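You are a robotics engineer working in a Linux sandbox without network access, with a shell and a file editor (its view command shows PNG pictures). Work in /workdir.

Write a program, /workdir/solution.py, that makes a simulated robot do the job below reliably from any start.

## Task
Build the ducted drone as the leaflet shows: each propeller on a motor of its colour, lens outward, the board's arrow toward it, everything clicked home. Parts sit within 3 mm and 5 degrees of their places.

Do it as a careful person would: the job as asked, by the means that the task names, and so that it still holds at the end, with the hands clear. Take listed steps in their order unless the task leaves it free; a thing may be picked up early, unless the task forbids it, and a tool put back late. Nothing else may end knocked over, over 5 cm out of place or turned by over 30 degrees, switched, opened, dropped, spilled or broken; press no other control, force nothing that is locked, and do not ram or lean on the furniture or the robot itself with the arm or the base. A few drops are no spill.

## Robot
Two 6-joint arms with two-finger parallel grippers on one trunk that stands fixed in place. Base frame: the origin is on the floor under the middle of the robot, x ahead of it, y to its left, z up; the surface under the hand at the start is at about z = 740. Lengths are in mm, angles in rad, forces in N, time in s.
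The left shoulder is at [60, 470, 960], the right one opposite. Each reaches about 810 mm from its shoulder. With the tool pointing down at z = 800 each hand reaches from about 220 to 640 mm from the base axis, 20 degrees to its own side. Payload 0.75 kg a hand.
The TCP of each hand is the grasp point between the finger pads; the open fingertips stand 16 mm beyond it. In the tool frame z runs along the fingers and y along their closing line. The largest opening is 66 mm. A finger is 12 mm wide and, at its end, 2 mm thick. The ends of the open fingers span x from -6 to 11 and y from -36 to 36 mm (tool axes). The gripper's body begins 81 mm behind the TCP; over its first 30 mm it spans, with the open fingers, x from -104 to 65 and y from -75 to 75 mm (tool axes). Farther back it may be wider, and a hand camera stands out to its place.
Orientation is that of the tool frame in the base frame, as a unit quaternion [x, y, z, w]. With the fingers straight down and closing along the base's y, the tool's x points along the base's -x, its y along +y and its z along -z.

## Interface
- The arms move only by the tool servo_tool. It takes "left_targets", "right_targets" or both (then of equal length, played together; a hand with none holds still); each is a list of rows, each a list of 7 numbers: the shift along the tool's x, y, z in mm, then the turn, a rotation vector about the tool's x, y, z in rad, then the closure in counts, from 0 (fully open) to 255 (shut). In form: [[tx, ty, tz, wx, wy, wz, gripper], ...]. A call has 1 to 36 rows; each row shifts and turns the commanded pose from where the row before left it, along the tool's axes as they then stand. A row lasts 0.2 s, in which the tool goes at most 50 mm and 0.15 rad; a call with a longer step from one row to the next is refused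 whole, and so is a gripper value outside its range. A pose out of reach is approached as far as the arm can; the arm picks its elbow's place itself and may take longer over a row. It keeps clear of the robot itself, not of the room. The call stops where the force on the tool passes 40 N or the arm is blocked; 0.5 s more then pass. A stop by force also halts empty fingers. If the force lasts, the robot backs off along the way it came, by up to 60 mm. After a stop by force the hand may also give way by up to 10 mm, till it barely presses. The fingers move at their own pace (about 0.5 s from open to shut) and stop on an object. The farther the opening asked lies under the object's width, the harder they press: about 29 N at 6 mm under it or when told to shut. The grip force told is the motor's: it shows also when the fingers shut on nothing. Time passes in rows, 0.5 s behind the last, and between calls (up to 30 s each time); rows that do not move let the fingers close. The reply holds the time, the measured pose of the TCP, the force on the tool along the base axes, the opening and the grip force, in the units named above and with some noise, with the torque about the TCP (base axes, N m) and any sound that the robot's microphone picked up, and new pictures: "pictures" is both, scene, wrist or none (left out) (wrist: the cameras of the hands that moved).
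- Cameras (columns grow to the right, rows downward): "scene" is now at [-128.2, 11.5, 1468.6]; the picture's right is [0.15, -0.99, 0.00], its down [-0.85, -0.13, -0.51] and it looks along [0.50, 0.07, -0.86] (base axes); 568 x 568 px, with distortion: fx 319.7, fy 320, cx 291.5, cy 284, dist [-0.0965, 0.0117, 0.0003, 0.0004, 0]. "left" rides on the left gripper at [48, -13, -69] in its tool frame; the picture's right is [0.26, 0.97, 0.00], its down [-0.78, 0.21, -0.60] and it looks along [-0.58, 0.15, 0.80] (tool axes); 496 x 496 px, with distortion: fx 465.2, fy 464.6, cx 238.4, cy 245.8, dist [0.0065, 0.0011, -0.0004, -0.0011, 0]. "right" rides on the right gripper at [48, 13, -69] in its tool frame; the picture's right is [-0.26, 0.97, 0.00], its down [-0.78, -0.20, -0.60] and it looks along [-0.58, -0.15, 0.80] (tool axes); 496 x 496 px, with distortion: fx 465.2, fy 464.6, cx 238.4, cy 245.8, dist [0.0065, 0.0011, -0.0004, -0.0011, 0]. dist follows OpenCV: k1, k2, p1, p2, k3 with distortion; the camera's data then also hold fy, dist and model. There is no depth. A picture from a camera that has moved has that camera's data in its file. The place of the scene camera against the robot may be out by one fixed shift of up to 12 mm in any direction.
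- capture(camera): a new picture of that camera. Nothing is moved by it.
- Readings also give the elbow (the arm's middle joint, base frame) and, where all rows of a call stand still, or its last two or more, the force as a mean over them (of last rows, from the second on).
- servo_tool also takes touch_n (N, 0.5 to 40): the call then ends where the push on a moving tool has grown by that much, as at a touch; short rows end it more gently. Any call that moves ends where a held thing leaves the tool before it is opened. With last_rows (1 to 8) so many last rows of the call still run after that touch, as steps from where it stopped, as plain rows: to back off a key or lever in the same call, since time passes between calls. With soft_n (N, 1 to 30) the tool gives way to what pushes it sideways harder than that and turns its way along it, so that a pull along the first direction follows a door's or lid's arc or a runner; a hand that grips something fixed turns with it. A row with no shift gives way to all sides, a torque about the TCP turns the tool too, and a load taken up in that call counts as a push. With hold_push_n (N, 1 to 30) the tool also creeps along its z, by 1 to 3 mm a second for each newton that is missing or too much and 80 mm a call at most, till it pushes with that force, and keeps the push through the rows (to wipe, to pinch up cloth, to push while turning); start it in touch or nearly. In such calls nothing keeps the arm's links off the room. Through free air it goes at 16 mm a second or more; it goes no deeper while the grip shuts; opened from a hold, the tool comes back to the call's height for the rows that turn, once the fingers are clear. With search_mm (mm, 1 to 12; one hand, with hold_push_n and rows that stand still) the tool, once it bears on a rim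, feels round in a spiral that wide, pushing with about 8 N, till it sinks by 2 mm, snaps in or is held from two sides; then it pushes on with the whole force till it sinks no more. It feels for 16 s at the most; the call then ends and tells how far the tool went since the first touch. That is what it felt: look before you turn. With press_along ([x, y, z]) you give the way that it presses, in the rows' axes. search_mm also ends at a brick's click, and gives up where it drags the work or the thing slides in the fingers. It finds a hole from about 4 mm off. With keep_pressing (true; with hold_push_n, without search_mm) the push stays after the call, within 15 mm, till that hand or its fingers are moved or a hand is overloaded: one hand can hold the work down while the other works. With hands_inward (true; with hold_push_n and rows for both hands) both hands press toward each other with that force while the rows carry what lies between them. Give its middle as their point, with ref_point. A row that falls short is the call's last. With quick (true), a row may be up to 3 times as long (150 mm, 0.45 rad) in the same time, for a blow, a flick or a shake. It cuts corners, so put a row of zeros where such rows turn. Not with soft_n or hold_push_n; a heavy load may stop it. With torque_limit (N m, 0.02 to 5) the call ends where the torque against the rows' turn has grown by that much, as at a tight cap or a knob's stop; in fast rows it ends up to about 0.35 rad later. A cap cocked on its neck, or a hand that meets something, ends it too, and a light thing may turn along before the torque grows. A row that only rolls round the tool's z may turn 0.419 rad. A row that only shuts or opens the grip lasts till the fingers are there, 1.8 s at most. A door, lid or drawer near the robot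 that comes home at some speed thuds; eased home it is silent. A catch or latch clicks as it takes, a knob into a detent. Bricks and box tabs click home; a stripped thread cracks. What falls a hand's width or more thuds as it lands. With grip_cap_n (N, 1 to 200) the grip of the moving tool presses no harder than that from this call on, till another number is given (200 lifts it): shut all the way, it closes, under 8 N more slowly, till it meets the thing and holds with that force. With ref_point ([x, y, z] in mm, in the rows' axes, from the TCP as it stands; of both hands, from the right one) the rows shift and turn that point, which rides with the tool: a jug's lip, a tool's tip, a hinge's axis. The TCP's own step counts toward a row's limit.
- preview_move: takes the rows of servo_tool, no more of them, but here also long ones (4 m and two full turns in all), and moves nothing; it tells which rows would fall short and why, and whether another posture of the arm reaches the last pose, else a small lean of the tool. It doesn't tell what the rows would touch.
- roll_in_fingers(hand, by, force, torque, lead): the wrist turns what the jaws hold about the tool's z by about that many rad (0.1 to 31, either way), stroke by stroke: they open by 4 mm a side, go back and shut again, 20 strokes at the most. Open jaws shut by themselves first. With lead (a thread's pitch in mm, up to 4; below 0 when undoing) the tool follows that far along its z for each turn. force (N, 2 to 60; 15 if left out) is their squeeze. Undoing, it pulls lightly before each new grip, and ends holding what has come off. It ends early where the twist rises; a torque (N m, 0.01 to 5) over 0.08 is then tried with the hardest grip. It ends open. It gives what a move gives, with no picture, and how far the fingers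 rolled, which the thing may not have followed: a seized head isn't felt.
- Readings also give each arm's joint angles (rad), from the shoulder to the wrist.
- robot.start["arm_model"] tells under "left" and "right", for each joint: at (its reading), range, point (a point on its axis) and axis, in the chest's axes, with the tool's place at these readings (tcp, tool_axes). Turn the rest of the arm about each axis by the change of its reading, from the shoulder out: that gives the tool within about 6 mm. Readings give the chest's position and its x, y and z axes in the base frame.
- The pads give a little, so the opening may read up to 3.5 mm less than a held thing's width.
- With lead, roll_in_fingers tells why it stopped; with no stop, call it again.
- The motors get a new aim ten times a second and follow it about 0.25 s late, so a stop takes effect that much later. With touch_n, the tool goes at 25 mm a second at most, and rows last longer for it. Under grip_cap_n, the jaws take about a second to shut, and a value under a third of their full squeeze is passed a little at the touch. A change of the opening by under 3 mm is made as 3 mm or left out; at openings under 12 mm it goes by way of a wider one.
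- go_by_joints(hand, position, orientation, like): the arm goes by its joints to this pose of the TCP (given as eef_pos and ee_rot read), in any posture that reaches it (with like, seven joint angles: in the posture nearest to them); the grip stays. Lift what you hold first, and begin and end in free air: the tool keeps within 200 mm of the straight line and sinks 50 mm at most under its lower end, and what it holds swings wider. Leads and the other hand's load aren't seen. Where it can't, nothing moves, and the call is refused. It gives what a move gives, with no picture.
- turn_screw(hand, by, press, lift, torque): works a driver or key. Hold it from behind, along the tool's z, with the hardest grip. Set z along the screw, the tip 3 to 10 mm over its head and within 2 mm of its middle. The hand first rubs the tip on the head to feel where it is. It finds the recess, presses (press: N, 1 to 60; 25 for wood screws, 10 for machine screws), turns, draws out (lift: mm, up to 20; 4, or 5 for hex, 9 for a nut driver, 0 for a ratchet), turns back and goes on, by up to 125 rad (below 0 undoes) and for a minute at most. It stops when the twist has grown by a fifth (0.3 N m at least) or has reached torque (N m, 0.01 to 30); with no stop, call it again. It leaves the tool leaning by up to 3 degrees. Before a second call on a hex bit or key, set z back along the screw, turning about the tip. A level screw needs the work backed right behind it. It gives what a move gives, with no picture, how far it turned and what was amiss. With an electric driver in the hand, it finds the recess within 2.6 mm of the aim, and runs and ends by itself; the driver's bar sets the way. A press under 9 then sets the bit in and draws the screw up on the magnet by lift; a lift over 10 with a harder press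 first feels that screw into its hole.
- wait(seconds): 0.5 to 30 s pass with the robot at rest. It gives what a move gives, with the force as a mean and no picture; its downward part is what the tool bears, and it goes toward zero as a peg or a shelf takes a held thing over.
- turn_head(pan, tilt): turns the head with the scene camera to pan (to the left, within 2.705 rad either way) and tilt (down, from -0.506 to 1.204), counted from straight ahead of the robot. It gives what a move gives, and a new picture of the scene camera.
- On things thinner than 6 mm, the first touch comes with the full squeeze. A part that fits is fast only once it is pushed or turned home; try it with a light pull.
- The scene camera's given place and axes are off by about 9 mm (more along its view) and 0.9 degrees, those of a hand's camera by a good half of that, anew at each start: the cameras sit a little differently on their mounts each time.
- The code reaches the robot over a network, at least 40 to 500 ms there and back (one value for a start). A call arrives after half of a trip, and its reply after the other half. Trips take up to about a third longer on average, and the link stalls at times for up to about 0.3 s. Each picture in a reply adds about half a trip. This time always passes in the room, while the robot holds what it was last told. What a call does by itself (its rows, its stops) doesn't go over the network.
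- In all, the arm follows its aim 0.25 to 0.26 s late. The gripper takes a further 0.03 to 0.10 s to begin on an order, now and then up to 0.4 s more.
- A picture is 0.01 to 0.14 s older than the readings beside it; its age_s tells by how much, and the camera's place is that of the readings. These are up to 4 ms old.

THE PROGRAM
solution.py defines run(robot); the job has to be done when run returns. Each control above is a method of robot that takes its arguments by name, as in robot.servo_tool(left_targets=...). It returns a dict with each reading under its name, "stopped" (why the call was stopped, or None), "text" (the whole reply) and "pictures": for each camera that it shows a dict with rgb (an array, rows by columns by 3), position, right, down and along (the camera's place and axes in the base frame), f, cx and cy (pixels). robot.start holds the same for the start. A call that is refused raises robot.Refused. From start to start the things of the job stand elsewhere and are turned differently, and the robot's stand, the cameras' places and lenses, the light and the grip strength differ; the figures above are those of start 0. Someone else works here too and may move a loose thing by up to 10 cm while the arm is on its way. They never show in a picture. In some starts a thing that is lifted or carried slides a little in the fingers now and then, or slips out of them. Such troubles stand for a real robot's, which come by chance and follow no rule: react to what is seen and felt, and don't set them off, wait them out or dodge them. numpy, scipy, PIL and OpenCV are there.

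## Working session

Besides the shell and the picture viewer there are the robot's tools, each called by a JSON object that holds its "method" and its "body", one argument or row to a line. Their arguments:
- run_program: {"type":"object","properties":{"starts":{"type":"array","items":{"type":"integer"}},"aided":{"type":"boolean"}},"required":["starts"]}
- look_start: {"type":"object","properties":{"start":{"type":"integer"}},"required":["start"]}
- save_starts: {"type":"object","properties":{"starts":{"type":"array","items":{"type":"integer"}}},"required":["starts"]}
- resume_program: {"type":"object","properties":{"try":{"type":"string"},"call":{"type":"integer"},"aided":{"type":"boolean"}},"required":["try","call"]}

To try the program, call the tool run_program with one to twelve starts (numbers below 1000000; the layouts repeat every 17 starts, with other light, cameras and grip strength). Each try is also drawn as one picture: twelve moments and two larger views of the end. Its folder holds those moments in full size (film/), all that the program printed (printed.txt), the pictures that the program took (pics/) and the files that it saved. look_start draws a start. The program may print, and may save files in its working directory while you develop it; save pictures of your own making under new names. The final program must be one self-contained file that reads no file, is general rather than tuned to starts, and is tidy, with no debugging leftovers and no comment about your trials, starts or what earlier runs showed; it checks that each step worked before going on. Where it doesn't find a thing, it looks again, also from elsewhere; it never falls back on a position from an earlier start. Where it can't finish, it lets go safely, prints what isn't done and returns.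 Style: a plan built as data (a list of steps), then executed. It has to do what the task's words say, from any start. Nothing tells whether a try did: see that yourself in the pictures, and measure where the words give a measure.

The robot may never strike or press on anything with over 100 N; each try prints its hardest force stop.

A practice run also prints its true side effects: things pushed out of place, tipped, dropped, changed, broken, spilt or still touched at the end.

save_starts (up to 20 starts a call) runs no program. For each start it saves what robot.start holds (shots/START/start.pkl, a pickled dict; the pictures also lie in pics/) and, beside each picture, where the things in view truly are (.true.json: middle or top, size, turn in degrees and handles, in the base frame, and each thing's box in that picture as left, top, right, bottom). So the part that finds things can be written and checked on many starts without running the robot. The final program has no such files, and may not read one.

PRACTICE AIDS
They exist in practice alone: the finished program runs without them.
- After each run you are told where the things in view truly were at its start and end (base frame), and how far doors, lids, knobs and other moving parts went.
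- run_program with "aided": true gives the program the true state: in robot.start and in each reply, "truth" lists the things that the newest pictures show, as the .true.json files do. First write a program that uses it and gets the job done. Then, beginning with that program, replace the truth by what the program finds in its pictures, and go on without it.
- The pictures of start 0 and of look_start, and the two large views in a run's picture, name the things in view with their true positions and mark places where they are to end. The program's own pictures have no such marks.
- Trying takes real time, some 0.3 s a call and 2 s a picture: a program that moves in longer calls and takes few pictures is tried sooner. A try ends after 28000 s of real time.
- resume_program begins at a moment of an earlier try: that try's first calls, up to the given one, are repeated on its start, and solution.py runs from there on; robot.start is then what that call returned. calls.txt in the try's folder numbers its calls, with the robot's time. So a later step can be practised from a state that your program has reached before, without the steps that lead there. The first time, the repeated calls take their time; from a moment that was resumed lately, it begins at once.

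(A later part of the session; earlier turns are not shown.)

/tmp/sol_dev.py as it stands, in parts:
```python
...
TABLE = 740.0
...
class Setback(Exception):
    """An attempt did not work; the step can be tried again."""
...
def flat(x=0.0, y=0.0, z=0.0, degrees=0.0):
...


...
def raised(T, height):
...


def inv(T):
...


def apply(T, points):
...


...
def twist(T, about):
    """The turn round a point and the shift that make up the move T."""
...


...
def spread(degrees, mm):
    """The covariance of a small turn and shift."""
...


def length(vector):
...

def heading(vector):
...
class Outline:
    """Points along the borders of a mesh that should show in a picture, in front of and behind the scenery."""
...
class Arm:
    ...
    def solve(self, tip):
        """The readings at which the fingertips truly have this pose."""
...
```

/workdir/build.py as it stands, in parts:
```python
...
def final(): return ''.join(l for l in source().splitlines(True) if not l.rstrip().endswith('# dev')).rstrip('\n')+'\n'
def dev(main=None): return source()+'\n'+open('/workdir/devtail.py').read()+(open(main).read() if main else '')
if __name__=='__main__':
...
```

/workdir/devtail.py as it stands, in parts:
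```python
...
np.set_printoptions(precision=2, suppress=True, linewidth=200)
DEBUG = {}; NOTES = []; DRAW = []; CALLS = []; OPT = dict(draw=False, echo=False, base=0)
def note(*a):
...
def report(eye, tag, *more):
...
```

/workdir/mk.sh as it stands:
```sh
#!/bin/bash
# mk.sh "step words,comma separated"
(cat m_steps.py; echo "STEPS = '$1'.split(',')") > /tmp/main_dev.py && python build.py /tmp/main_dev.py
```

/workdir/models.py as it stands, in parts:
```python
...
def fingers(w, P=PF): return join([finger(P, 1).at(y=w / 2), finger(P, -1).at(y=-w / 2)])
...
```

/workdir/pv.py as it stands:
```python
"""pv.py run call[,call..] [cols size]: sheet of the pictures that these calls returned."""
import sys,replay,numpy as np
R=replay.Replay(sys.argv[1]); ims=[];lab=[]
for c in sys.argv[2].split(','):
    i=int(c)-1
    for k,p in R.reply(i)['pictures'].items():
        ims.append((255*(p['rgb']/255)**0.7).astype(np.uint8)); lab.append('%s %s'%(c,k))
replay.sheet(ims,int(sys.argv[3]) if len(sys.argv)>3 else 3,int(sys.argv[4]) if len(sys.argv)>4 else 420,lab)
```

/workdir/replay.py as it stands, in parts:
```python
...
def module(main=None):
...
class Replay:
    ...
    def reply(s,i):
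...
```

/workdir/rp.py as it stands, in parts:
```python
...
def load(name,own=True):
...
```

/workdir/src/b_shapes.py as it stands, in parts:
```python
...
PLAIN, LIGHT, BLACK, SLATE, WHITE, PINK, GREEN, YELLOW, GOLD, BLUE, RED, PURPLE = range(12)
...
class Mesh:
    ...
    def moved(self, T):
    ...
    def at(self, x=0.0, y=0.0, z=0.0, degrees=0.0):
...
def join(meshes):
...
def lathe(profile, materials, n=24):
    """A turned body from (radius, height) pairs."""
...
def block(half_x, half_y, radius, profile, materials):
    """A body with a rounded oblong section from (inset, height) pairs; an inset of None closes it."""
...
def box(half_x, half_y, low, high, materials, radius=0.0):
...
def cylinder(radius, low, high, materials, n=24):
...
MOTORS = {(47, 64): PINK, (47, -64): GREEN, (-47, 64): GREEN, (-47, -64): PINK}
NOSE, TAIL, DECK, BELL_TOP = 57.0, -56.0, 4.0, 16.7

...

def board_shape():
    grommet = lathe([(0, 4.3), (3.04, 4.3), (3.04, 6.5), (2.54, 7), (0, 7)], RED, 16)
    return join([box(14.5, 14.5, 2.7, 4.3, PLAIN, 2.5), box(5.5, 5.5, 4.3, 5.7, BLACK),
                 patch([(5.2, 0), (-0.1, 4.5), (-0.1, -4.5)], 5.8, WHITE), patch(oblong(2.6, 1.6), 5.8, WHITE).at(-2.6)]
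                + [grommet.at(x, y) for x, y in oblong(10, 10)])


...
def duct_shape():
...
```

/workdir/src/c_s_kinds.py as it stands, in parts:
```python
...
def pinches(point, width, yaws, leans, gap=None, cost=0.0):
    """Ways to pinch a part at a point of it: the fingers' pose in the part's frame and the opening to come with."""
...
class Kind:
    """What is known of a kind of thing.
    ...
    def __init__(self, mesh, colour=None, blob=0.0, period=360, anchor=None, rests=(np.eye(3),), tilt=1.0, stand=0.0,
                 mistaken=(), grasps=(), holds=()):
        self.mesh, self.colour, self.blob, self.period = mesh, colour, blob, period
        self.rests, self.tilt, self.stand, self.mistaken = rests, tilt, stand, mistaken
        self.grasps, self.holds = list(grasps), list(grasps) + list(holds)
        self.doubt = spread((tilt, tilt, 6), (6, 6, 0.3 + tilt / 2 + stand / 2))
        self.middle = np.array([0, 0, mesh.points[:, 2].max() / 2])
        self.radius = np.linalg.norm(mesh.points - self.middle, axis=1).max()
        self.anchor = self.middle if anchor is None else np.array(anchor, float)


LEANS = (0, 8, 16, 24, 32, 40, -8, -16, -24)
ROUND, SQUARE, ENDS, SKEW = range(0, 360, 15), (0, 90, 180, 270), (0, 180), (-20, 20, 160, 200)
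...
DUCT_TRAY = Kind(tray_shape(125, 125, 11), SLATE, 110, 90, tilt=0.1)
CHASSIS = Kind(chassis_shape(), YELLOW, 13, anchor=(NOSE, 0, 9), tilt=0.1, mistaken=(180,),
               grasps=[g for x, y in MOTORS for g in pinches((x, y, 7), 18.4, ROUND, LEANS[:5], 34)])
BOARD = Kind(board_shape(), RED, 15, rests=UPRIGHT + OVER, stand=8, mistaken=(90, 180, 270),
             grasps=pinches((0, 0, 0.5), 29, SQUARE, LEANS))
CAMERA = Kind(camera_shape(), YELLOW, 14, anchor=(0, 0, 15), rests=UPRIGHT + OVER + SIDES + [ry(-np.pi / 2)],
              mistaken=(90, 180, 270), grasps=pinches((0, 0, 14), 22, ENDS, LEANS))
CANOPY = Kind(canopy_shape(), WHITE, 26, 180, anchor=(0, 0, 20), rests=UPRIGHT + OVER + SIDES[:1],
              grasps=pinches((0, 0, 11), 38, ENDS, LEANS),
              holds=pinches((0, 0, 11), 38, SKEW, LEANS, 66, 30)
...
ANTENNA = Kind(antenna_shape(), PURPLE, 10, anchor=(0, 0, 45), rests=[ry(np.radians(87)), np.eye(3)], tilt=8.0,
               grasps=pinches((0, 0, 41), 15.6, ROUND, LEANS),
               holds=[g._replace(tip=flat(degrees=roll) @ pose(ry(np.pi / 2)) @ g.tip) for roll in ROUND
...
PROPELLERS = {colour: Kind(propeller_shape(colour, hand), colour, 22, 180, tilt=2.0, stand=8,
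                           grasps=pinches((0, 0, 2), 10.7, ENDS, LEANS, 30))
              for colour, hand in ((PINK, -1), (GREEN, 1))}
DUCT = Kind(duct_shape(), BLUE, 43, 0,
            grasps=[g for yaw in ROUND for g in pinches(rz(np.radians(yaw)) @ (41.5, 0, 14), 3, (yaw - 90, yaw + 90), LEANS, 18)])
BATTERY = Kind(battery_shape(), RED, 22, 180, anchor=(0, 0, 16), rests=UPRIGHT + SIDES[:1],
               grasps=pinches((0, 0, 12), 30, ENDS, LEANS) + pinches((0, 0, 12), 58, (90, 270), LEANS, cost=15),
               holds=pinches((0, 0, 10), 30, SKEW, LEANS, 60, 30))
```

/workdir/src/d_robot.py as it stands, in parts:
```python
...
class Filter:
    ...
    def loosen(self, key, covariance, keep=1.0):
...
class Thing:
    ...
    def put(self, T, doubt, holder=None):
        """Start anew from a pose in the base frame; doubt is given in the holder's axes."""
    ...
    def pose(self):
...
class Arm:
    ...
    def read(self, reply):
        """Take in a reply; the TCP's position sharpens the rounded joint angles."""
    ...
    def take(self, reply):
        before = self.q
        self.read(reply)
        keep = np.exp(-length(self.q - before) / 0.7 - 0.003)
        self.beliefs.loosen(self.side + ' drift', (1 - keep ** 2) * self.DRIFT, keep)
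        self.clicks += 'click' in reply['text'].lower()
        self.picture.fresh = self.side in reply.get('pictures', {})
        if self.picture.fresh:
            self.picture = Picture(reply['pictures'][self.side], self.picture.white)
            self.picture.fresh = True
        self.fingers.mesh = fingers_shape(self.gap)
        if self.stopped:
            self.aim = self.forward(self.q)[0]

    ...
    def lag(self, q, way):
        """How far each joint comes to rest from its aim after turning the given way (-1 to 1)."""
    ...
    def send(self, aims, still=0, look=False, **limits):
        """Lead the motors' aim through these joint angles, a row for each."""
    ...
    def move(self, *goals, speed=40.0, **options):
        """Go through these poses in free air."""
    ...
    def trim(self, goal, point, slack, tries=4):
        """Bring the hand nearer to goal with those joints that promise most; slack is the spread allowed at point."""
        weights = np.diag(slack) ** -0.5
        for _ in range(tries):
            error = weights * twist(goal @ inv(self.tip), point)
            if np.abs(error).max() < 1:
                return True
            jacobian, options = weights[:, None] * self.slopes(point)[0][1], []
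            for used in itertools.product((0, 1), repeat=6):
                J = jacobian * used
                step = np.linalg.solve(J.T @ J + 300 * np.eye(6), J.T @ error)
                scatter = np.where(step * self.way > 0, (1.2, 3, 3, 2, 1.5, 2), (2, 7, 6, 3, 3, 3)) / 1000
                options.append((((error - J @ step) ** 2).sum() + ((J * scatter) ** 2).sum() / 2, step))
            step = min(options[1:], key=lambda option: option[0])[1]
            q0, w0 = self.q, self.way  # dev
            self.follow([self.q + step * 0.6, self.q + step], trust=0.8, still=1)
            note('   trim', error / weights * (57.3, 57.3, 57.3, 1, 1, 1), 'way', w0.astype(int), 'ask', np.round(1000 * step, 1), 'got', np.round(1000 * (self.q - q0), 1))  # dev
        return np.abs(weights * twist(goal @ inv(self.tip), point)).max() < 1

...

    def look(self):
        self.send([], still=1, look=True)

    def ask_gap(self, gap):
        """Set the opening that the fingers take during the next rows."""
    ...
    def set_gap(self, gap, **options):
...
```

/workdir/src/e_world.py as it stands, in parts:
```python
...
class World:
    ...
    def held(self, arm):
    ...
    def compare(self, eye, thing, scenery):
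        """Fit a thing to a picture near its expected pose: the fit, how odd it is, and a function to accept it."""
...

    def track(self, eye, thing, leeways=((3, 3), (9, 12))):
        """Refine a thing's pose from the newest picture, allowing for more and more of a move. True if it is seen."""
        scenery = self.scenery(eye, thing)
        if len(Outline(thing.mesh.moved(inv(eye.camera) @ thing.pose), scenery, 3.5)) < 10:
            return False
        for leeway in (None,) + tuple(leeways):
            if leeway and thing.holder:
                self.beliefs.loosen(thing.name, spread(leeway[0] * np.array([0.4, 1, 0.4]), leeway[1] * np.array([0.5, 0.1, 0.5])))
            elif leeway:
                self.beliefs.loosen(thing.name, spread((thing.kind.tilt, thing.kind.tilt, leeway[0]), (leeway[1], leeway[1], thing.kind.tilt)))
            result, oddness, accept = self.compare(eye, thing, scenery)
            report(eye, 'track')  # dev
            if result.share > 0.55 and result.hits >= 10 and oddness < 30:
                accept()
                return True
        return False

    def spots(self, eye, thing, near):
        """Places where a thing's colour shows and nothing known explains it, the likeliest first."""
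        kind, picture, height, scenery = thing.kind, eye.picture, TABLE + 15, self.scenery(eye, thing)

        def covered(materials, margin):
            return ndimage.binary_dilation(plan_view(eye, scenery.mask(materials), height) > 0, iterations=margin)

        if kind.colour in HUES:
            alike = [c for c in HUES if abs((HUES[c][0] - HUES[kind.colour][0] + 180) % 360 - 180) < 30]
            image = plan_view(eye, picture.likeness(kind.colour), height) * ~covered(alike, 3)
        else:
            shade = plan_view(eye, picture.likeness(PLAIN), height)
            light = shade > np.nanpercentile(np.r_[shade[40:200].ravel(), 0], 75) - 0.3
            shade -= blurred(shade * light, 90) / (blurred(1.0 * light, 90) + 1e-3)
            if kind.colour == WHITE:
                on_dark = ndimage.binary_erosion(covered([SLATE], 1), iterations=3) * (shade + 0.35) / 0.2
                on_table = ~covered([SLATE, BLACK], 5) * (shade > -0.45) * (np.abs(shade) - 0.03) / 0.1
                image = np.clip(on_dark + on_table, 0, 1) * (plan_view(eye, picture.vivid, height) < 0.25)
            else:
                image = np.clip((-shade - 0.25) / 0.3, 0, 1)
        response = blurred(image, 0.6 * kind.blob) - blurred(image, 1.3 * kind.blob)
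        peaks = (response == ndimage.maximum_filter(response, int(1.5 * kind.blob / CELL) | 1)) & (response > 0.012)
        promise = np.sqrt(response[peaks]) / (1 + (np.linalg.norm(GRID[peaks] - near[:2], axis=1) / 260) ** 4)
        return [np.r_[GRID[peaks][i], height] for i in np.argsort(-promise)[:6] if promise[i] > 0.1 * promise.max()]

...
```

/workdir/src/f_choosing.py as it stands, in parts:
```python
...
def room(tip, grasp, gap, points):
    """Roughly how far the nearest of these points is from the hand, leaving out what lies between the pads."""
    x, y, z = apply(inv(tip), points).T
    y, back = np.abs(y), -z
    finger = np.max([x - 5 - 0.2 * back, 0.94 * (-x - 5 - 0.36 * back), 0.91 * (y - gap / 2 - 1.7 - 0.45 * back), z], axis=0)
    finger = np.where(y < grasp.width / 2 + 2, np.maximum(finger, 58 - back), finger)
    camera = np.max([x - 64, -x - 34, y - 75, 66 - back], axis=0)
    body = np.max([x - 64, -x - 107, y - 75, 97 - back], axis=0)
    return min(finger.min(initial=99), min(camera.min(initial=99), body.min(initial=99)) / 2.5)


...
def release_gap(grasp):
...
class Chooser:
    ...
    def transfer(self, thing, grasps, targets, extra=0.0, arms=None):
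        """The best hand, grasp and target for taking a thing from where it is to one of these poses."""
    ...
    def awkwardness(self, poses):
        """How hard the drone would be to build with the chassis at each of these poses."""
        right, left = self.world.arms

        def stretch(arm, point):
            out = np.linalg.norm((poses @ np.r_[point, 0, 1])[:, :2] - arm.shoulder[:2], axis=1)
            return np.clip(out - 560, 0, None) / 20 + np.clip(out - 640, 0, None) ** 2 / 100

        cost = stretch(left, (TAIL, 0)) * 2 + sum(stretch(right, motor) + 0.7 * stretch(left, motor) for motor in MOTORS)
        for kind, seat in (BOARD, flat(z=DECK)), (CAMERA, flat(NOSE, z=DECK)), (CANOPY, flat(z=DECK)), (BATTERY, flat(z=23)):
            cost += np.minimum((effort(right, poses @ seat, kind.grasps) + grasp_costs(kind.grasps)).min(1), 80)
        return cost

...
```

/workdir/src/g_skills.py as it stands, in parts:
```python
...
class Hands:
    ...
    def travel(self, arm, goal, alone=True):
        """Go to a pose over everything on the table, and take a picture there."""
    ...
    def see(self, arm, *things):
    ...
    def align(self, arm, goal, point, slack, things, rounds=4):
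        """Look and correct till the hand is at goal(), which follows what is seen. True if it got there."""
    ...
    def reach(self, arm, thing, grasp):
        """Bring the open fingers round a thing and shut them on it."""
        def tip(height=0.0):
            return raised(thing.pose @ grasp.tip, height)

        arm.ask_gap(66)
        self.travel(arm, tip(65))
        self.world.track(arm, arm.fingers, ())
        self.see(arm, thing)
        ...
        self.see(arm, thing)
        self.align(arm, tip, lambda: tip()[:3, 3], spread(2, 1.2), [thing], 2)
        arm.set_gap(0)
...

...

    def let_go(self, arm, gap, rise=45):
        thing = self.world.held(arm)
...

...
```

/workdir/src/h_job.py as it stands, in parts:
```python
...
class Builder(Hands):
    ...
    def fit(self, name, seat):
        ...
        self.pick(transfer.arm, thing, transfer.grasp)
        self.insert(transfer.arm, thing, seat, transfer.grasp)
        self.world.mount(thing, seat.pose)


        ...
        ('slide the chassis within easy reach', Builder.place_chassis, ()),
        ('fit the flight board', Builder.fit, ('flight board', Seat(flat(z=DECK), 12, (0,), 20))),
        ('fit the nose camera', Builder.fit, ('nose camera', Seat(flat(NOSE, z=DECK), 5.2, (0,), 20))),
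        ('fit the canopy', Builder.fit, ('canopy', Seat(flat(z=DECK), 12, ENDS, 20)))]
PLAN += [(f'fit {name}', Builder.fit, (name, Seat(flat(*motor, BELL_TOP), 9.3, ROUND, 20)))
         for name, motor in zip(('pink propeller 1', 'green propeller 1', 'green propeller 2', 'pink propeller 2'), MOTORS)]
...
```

View /workdir/v/m.png

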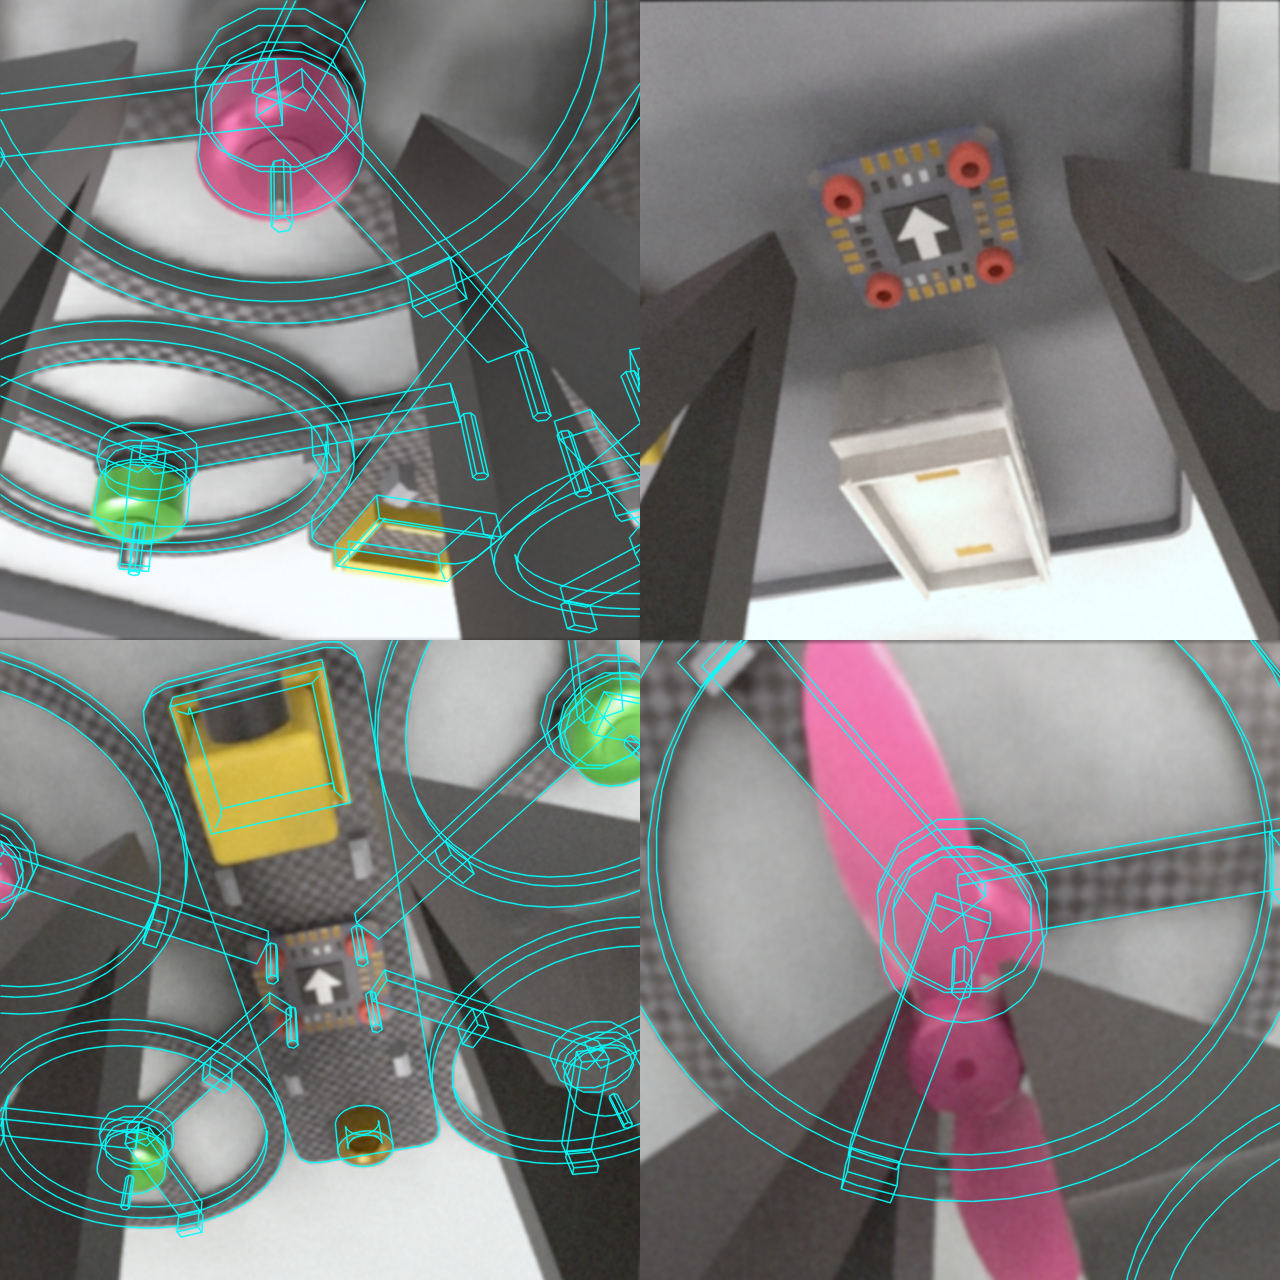

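```bash
cd /workdir && cat > t2.py <<'EOF'
import pickle,numpy as np,replay
S=replay.module()
rgb,K,cam,C=pickle.load(open('/tmp/snaps.pkl','rb'))[88]
view=S.inv(cam); c=S.apply(view,C[:3,3]); c=K@c/c[2]; x0,y0=np.clip((c[:2]-200).astype(int),0,96)
T=S.inv(C)@cam
def ray(p): q=(np.array(p)+.5)/1.6-.5+(x0,y0); return T[:3,:3]@np.linalg.solve(K,np.r_[q,1])
for b,t in (((358,205),(361,232)),((226,236),(232,260)),((290,438),(294,448)),((399,416),(402,427))):
    r=ray(b); P=T[:3,3]+r*(4-T[2,3])/r[2]; r=ray(t); s=((P-T[:3,3])[:2]@r[:2])/(r[:2]@r[:2]); print(P,T[:3,3]+s*r)
EOF
python t2.py; python pv.py 008_start13 156,158,159,162,119,123 3 420
```

```text
[ 31.32 -14.1    4.  ] [ 31.31 -13.55  15.02]
[30.85 14.94  4.  ] [30.34 13.43 13.5 ]
[-33.27  15.49   4.  ] [-33.45  14.57   7.68]
[-32.45 -13.94   4.  ] [-32.45 -14.12   8.07]
```

View /workdir/v/m.png

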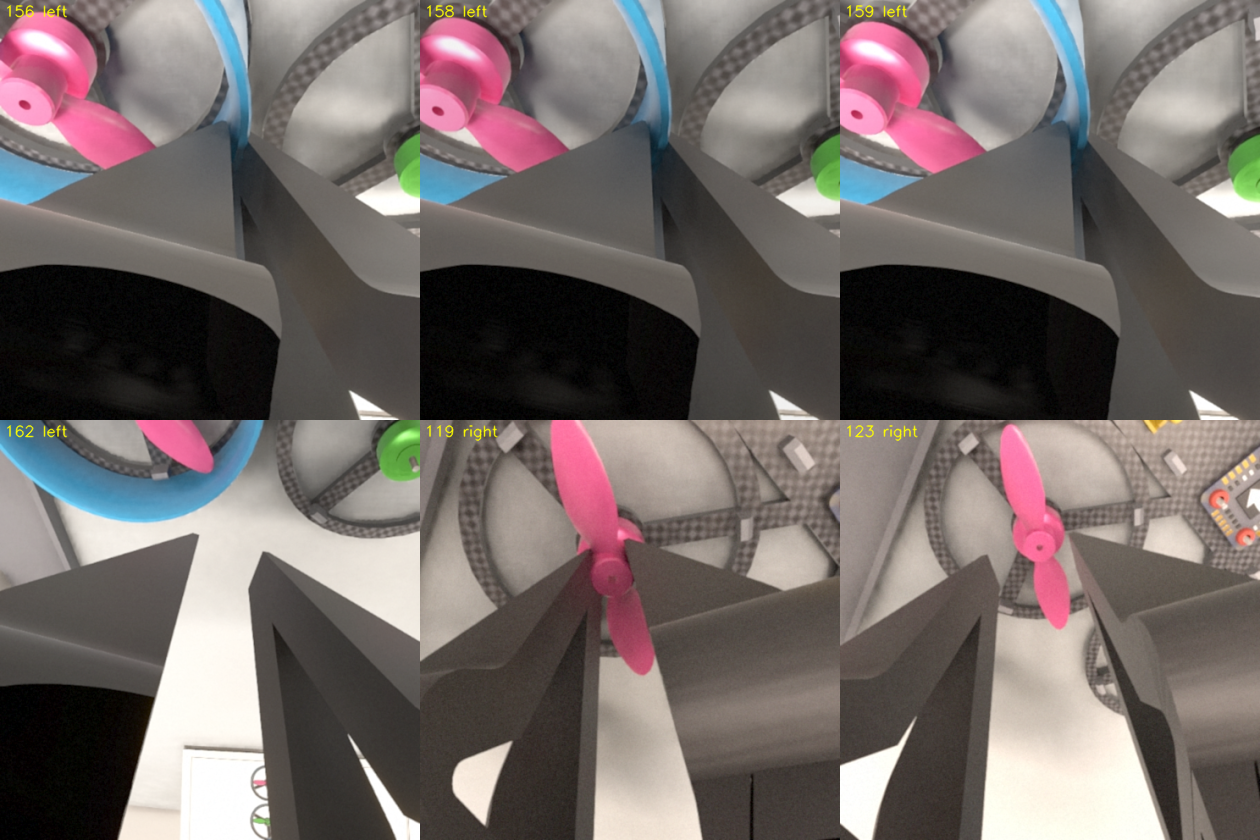

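```bash
cd /workdir && python - <<'EOF'
def sub(p,a,b):
    s=open(p).read(); assert s.count(a)==1,(p,a,s.count(a)); open(p,'w').write(s.replace(a,b))
p='src/b_shapes.py'
s=open(p).read(); i=s.index('NOSE, TAIL, DECK'); j=s.index('def board_shape')
s=s[:i]+'''NOSE, TAIL, DECK, BELL_TOP, POCKET = 57.0, -56.0, 7.0, 19.7, 26.0


def chassis_shape():
    top = [PLAIN, PLAIN, SLATE]
    frame = block(13.1, 14.1, 0, [(2.5, 0), (0, 0), (0, 5.2), (1.1, 5.2), (2.5, 3.8), (2.5, 0)], YELLOW)
    socket = lathe([(4.7, 0), (7.5, 0), (7.5, 9), (5.8, 9), (4.7, 7.9), (4.7, 0)], GOLD)
    parts = [box(71, 21, -4, 0, top, 6).at(1), frame.at(NOSE), socket.at(TAIL)]
    for (x, y), colour in MOTORS.items():
        pod = [lathe([(37.4, -4), (42.85, -4), (42.85, 0), (37.4, 0), (37.4, -4)], top + [PLAIN], 48),
               cylinder(4, -DECK, -4, PLAIN, 6), cylinder(10.3, -4, 0, PLAIN, 12), cylinder(8.2, 0, 3.6, PLAIN, 12),
               lathe([(0, 3.6), (9.2, 3.6), (9.2, 10.7), (7.2, 12.7), (0, 12.7)], colour), cylinder(1, 12.7, 20, PLAIN, 6)]
        for turn, half in (0, 32), (120, 19.2), (-120, 19.2):
            spoke = join([box(half, 3.55, -4, 0, top).at(half), box(1.5, 3.5, 0, 6, PLAIN).at(38.5)])
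            pod.append(spoke.at(degrees=heading((-x, -y)) + turn))
        parts += [join(pod).at(x, y), cylinder(1.2, 0, 11, PLAIN, 6).at(*np.sign([x, y]) * 10),
                  box(2, 1.5, 0, 9, PLAIN).at(*np.sign([x, y]) * (31.5, 14.5))]
    return join(parts).at(z=DECK)


'''+s[j:]
open(p,'w').write(s)

p='src/c_s_kinds.py'
sub(p,"anchor=(NOSE, 0, 9)","anchor=(NOSE, 0, 12)")
sub(p,"pinches((x, y, 7), 18.4","pinches((x, y, 10), 18.4")
sub(p,"pinches((0, 0, 0.5), 29, SQUARE, LEANS))","pinches((0, 0, 1.0), 29, SQUARE, LEANS), pushes=pinches((0, 0, 5.7), 0, ROUND, LEANS, 1))")
sub(p,"grasps=pinches((0, 0, 14), 22, ENDS, LEANS))","grasps=pinches((0, 0, 14), 22, ENDS, LEANS),\n              pushes=pinches((0, 0, 26), 0, ROUND, LEANS, 1))")
sub(p,"grasps=pinches((0, 0, 11), 38, ENDS, LEANS),","grasps=pinches((0, 0, 11), 38, ENDS, LEANS), pushes=pinches((0, 0, 19), 0, ROUND, LEANS, 1),")
sub(p,"grasps=pinches((0, 0, 41), 15.6, ROUND, LEANS),","grasps=pinches((0, 0, 41), 15.6, ROUND, LEANS), pushes=pinches((0, 0, 55), 0, ROUND, LEANS, 1),")
sub(p,"grasps=pinches((0, 0, 2), 10.7, ENDS, LEANS, 30))","grasps=pinches((0, 0, 2), 10.7, ENDS, LEANS, 30), pushes=pinches((0, 0, 9), 0, ROUND, LEANS, 1))")
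sub(p,"DUCT = Kind(duct_shape(), BLUE, 43, 0,\n","DUCT = Kind(duct_shape(), BLUE, 43, 0, pushes=pinches((0, 0, 12), 20, ROUND, LEANS[:3], 66),\n")
sub(p,"holds=pinches((0, 0, 10), 30, SKEW, LEANS, 60, 30))","holds=pinches((0, 0, 10), 30, SKEW, LEANS, 60, 30), pushes=pinches((0, 0, 24), 0, ROUND, LEANS, 1))")
sub(p,"mistaken=(), grasps=(), holds=()):","mistaken=(), grasps=(), holds=(), pushes=()):")
sub(p,"self.grasps, self.holds = list(grasps), list(grasps) + list(holds)","self.grasps, self.holds, self.pushes = list(grasps), list(grasps) + list(holds), list(pushes)")

p='src/f_choosing.py'
sub(p,"0.45 * back), z], axis=0)","0.45 * back), 2 * z + 2], axis=0)")
sub(p,"(BATTERY, flat(z=23))","(BATTERY, flat(z=POCKET))")

p='src/d_robot.py'
sub(p,"self.clicks += 'click' in reply['text'].lower()","self.clicks += any(sound in str(reply.get('heard')) for sound in ('snap', 'click'))")
sub(p,'''    def look(self):
        self.send([], still=1, look=True)
''','''    def relax(self):
        """Stop pressing, without a move."""
        self.send([self.q - self.lag(self.q, 0)])
        self.way = np.zeros(6)

    def look(self):
        self.send([], still=1, look=True)
''')
sub(p,"            step = min(options[1:], key=lambda option: option[0])[1]\n","            step = min(options[1:], key=lambda option: option[0] + 99 * (np.abs(option[1]).max() < 0.0025))[1]\n")

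p='src/e_world.py'
s=open(p).read(); i=s.index('    def track(self'); j=s.index('    def spots(self')
s=s[:i]+'''    def track(self, eye, thing, leeways=((3, 3), (9, 12))):
        """Refine a thing's pose from the newest picture, allowing for more and more of a move. True if it is seen."""
        beliefs, scenery = self.beliefs, self.scenery(eye, thing)
        if len(Outline(thing.mesh.moved(inv(eye.camera) @ thing.pose), scenery, 3.5)) < 10:
            return False
        before, options = beliefs.P.copy(), []
        for i, leeway in enumerate(((0, 0),) + tuple(leeways)):
            self.allow_move(thing, *leeway)
            result, oddness, accept = self.compare(eye, thing, scenery)
            report(eye, 'track')  # dev
            if result.share > 0.5 + 0.05 * i and result.hits >= 10 and oddness < 30:
                options.append((result.share - 0.06 * i, beliefs.P.copy(), accept))
                if result.share > 0.72:
                    break
        beliefs.P = before
        if options:
            _, beliefs.P, accept = max(options, key=lambda option: option[0])
            accept()
        return bool(options)

    def allow_move(self, thing, degrees, mm):
        """Allow for a thing having slid on its support, or between the fingers that hold it."""
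        tilt = thing.kind.tilt * min(mm / 3, 1)
        self.beliefs.loosen(thing.name, spread(degrees * np.array([0.4, 1, 0.4]), mm * np.array([0.5, 0.1, 0.5])) if thing.holder
                            else spread((tilt, tilt, degrees), (mm, mm, tilt)))

'''+s[j:]
open(p,'w').write(s)

p='src/g_skills.py'
s=open(p).read(); i=s.index('    def let_go(self'); 
s=s[:i]+'''    def let_go(self, arm, gap, rise=40):
        thing = self.world.held(arm)
        arm.relax()
        if thing:
            thing.put(thing.pose, spread(2, 2))
        arm.set_gap(gap)
        arm.move(raised(arm.tip, rise), speed=12, still=1, look=True)

    # ---- the chassis
    def slide(self, transfer):
        """Take the chassis by a motor and slide it over the table."""
        arm, grasp, chassis = transfer.arm, transfer.grasp, self.world.chassis
        self.reach(arm, chassis, grasp)
        height = arm.tip[2, 3] + 3
        goal = transfer.target @ grasp.tip
        arm.move(raised(arm.tip, 3), raised(goal, height - goal[2, 3]), speed=14, still=1)
        end = arm.tip @ inv(grasp.tip)
        chassis.put(flat(*end[:2, 3], TABLE, heading(end[:3, 0])), spread((0.1, 0.1, 8), (5, 5, 0.3)))
        self.let_go(arm, grasp.gap)
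        self.see(arm, chassis)

    # ---- fitting
    def misfit(self, thing, seat):
        """How a part is turned and shifted from its seat, in the seat's axes."""
        return twist(inv(self.world.chassis.pose @ seat.pose) @ thing.pose, np.zeros(3))

    def insert(self, arm, thing, seat):
        """Lower a held part into its seat, as far as it goes without force."""
        world, chassis = self.world, self.world.chassis

        def tip(height):
            return chassis.pose @ raised(seat.pose, height) @ inv(thing.local)

        def go(height, **options):
            arm.move(tip(height), still=1, look=True, **options)
            if height < seat.entry:
                world.allow_move(chassis, 0.3, 0.5)
            self.see(arm, thing, chassis)
            note('  went to', float(height), self.misfit(thing, seat) * DEG, arm.force)  # dev
            return self.misfit(thing, seat)

        self.travel(arm, tip(seat.entry + 30))
        self.see(arm, thing, chassis)
        for _ in range(4):
            go(seat.entry + 4, speed=8)
            self.align(arm, lambda: tip(seat.entry + 3.5), lambda: thing.pose[:3, 3], spread(1.2, (0.7, 0.7, 2.5)), [thing, chassis])
            note('  aligned', self.misfit(thing, seat) * DEG)  # dev
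            off = go(seat.entry - 3, speed=2, trust=0)
            for _ in range(3):
                if off[5] > seat.entry - 2 and length(off[3:5]) > 2:
                    break
                off = go(-1 if off[5] < seat.entry - 2 else max(off[5] - 5, -1), speed=3, trust=0)
                if off[5] < 2.5:
                    return
        raise Setback(f'the {thing.name} does not go into its seat')

    def press(self, arm, thing, point, forces, seat):
        """Press harder and harder till a click is heard. True if it was."""
        clicks = arm.clicks
        for force in forces:
            if arm.clicks == clicks and length(arm.force) < 32 and not arm.stopped:
                arm.press(point, force, still=1, look=True)
                self.world.track(arm, thing); self.world.track(arm, self.world.chassis)  # dev
                note('  pressed', force, self.misfit(thing, seat) * DEG, arm.force, 'tip', apply(inv(thing.pose), arm.tip[:3, 3]), arm.gap)  # dev
        return arm.clicks > clicks

    def push_home(self, thing, seat):
        """Press a part that lies in its seat with the empty fingers. True if it clicked."""
        cost, arm, push, _ = self.chooser.transfer(thing, thing.kind.pushes, [thing.pose])
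        note('push', thing.name, cost, arm and arm.side)  # dev
        if arm is None:
            raise Setback(f'no hand can press on the {thing.name}')

        def tip(height):
            return raised(self.world.chassis.pose @ seat.pose @ inv(seat.pose) @ inv(self.world.chassis.pose) @ thing.pose @ push.tip, height)

        arm.ask_gap(66)
        self.travel(arm, tip(45))
        self.see(arm, self.world.chassis, thing)
        arm.ask_gap(push.gap)
        arm.move(tip(16), speed=8, still=1)
        arm.trim(tip(16), tip(16)[:3, 3], spread(2, (1.2, 1.2, 4)))
        arm.move(tip(-2), speed=4, trust=0, still=1)
        clicked = self.press(arm, thing, arm.tip[:3, 3], (10, 17, 24, 30), seat)
        self.let_go(arm, min(push.gap, 58))
        return clicked


'''
s=s.replace("self.align(arm, tip, lambda: tip()[:3, 3], spread(2, 1.2), [thing], 2)","self.align(arm, tip, lambda: tip()[:3, 3], spread(2.5, 1.5), [thing], 2)")
open(p,'w').write(s)

p='src/h_job.py'
sub(p,'''        self.insert(transfer.arm, thing, seat, transfer.grasp)
''','''        arm = transfer.arm
        self.insert(arm, thing, seat)
        clicked = self.press(arm, thing, thing.middle, (10, 17, 24)[:1 if thing.kind is DUCT else 3], seat)
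        self.let_go(arm, release_gap(transfer.grasp))
        self.world.track(arm, chassis), self.world.track(arm, thing)
        note('  left', clicked, self.misfit(thing, seat) * DEG)  # dev
        if not clicked:
            clicked = self.push_home(thing, seat)
        print(name, clicked)  # dev
''')
s=open(p).read().replace("flat(z=23)","flat(z=POCKET)").replace("BELL_TOP), 9.3","BELL_TOP), 7.5").replace("flat(z=DECK), 12, (0,)","flat(z=DECK), 11, (0,)").replace("flat(z=DECK), 12, ENDS","flat(z=DECK), 11, ENDS"); open(p,'w').write(s)
s=open('devtail.py').read().replace("DEBUG = {};","DEG = np.array([57.3, 57.3, 57.3, 1, 1, 1]); DEBUG = {};"); open('devtail.py','w').write(s)
EOF
cat > nv.sh <<'EOF'
#!/bin/bash
# nv.sh run from to: short notes
grep -v "option\|turn \|trim\| align \|found" runs/$1*/notes.txt | awk -v a=${2:-0} -v b=${3:-9999} '$1>=a && $1<=b' | grep -v "track.*share \(0.[56789]\|1.0\)" | sed 's/\[ */[/g; s/  */ /g' | cut -c1-${4:-150}
EOF
chmod +x nv.sh; ./mk.sh "look over,slide,board,canopy,pink propeller 1,duct 1,duct 2,battery" && echo ok
```

```text
ok
```

{"method": "run_program", "body": {
  "starts": [0,10]
}}

```text
start 0: the program ran to its end; ended at 587 s after 248 calls; force stops 0; side effects: none; picture: runs/009_start0/film.png
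truly, at the start (base frame, mm): ducted drone chassis middle [485.0, 48.0, 753.0], turned -91.0 degrees; flight board middle [445.0, -141.0, 756.0], turned -90.0 degrees; duct middle [401.0, 406.0, 757.0], turned -107.0 degrees; small green propeller middle [330.0, -151.0, 758.0], turned -90.0 degrees; duct middle [514.0, 371.0, 757.0], turned -107.0 degrees; small pink propeller middle [378.0, -151.0, 758.0], turned -90.0 degrees; duct middle [367.0, 293.0, 757.0], turned -107.0 degrees; small pink propeller middle [330.0, -255.0, 758.0], turned -90.0 degrees; duct middle [480.0, 259.0, 757.0], turned -107.0 degrees; small green propeller middle [378.0, -255.0, 758.0], turned -90.0 degrees; nose camera middle [442.0, -207.0, 758.0], turned -90.0 degrees; tail antenna middle [295.0, -133.0, 753.0], turned 77.0 degrees; canopy middle [519.0, -172.0, 758.0], turned 88.0 degrees; clip-in battery middle [552.0, -238.0, 757.0], turned -164.0 degrees; small parts tray middle [442.0, -203.0, 749.0], turned -90.0 degrees; duct tray middle [441.0, 332.0, 745.0], turned -107.0 degrees
truly, at the end (base frame, mm): ducted drone chassis middle [309.0, 27.0, 753.0], turned -93.0 degrees; duct middle [265.0, 93.0, 759.0], turned -151.0 degrees; small green propeller middle [330.0, -151.0, 758.0], turned -90.0 degrees; duct middle [260.0, -35.0, 759.0], turned -172.0 degrees; small pink propeller middle [260.0, -35.0, 764.0], turned -123.0 degrees; duct middle [367.0, 293.0, 757.0], turned -107.0 degrees; small pink propeller middle [330.0, -255.0, 758.0], turned -90.0 degrees; duct middle [480.0, 259.0, 757.0], turned -107.0 degrees; small green propeller middle [378.0, -255.0, 758.0], turned -90.0 degrees; nose camera middle [442.0, -207.0, 758.0], turned -90.0 degrees; tail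 antenna middle [295.0, -132.0, 753.0], turned 77.0 degrees; canopy middle [309.0, 27.0, 760.0], turned 88.0 degrees; clip-in battery middle [309.0, 27.0, 782.0], turned 87.0 degrees; small parts tray middle [442.0, -203.0, 749.0], turned -90.0 degrees; duct tray middle [441.0, 332.0, 745.0], turned -107.0 degrees
flight board False
canopy True
pink propeller 1 True
duct 1 True
duct 2 True
fit the battery SETBACK the battery does not go into its seat

start 10: the program ran to its end; ended at 631 s after 237 calls; force stops 0; side effects: none; picture: runs/009_start10/film.png
truly, at the start (base frame, mm): ducted drone chassis middle [467.0, 13.0, 753.0], turned -93.0 degrees; flight board middle [404.0, -200.0, 756.0], turned -90.0 degrees; duct middle [338.0, 375.0, 757.0], turned 6.0 degrees; small green propeller middle [288.0, -210.0, 758.0], turned -90.0 degrees; duct middle [460.0, 361.0, 757.0], turned -90.0 degrees; small pink propeller middle [336.0, -210.0, 758.0], turned -90.0 degrees; duct middle [342.0, 265.0, 757.0], turned 176.0 degrees; small pink propeller middle [288.0, -314.0, 758.0], turned -90.0 degrees; duct middle [460.0, 243.0, 757.0], turned -90.0 degrees; small green propeller middle [336.0, -314.0, 758.0], turned -90.0 degrees; nose camera middle [432.0, -345.0, 758.0], turned -105.0 degrees; tail antenna middle [309.0, -148.0, 752.0], turned -4.0 degrees; canopy middle [484.0, -214.0, 758.0], turned -90.0 degrees; clip-in battery middle [590.0, -171.0, 752.0], turned 32.0 degrees; duct tray middle [401.0, 302.0, 745.0], turned -90.0 degrees; small parts tray middle [400.0, -262.0, 749.0], turned -90.0 degrees
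truly, at the end (base frame, mm): ducted drone chassis middle [318.0, 15.0, 753.0], turned -93.0 degrees; duct middle [338.0, 375.0, 757.0], turned 6.0 degrees; small green propeller middle [288.0, -210.0, 758.0], turned -90.0 degrees; duct middle [268.0, -47.0, 759.0], turned -153.0 degrees; small pink propeller middle [268.0, -47.0, 764.0], turned -124.0 degrees; duct middle [342.0, 265.0, 757.0], turned 176.0 degrees; small pink propeller middle [288.0, -314.0, 758.0], turned -90.0 degrees; duct middle [274.0, 81.0, 759.0], turned -120.0 degrees; small green propeller middle [336.0, -314.0, 758.0], turned -90.0 degrees; nose camera middle [432.0, -345.0, 758.0], turned -105.0 degrees; tail antenna middle [309.0, -148.0, 752.0], turned -8.0 degrees; canopy middle [318.0, 15.0, 760.0], turned -93.0 degrees; clip-in battery middle [318.0, 15.0, 782.0], turned 88.0 degrees; small parts tray middle [400.0, -262.0, 749.0], turned -90.0 degrees; duct tray middle [401.0, 302.0, 745.0], turned -90.0 degrees
flight board False
canopy True
pink propeller 1 True
duct 1 True
duct 2 True
fit the battery SETBACK the battery does not go into its seat
```

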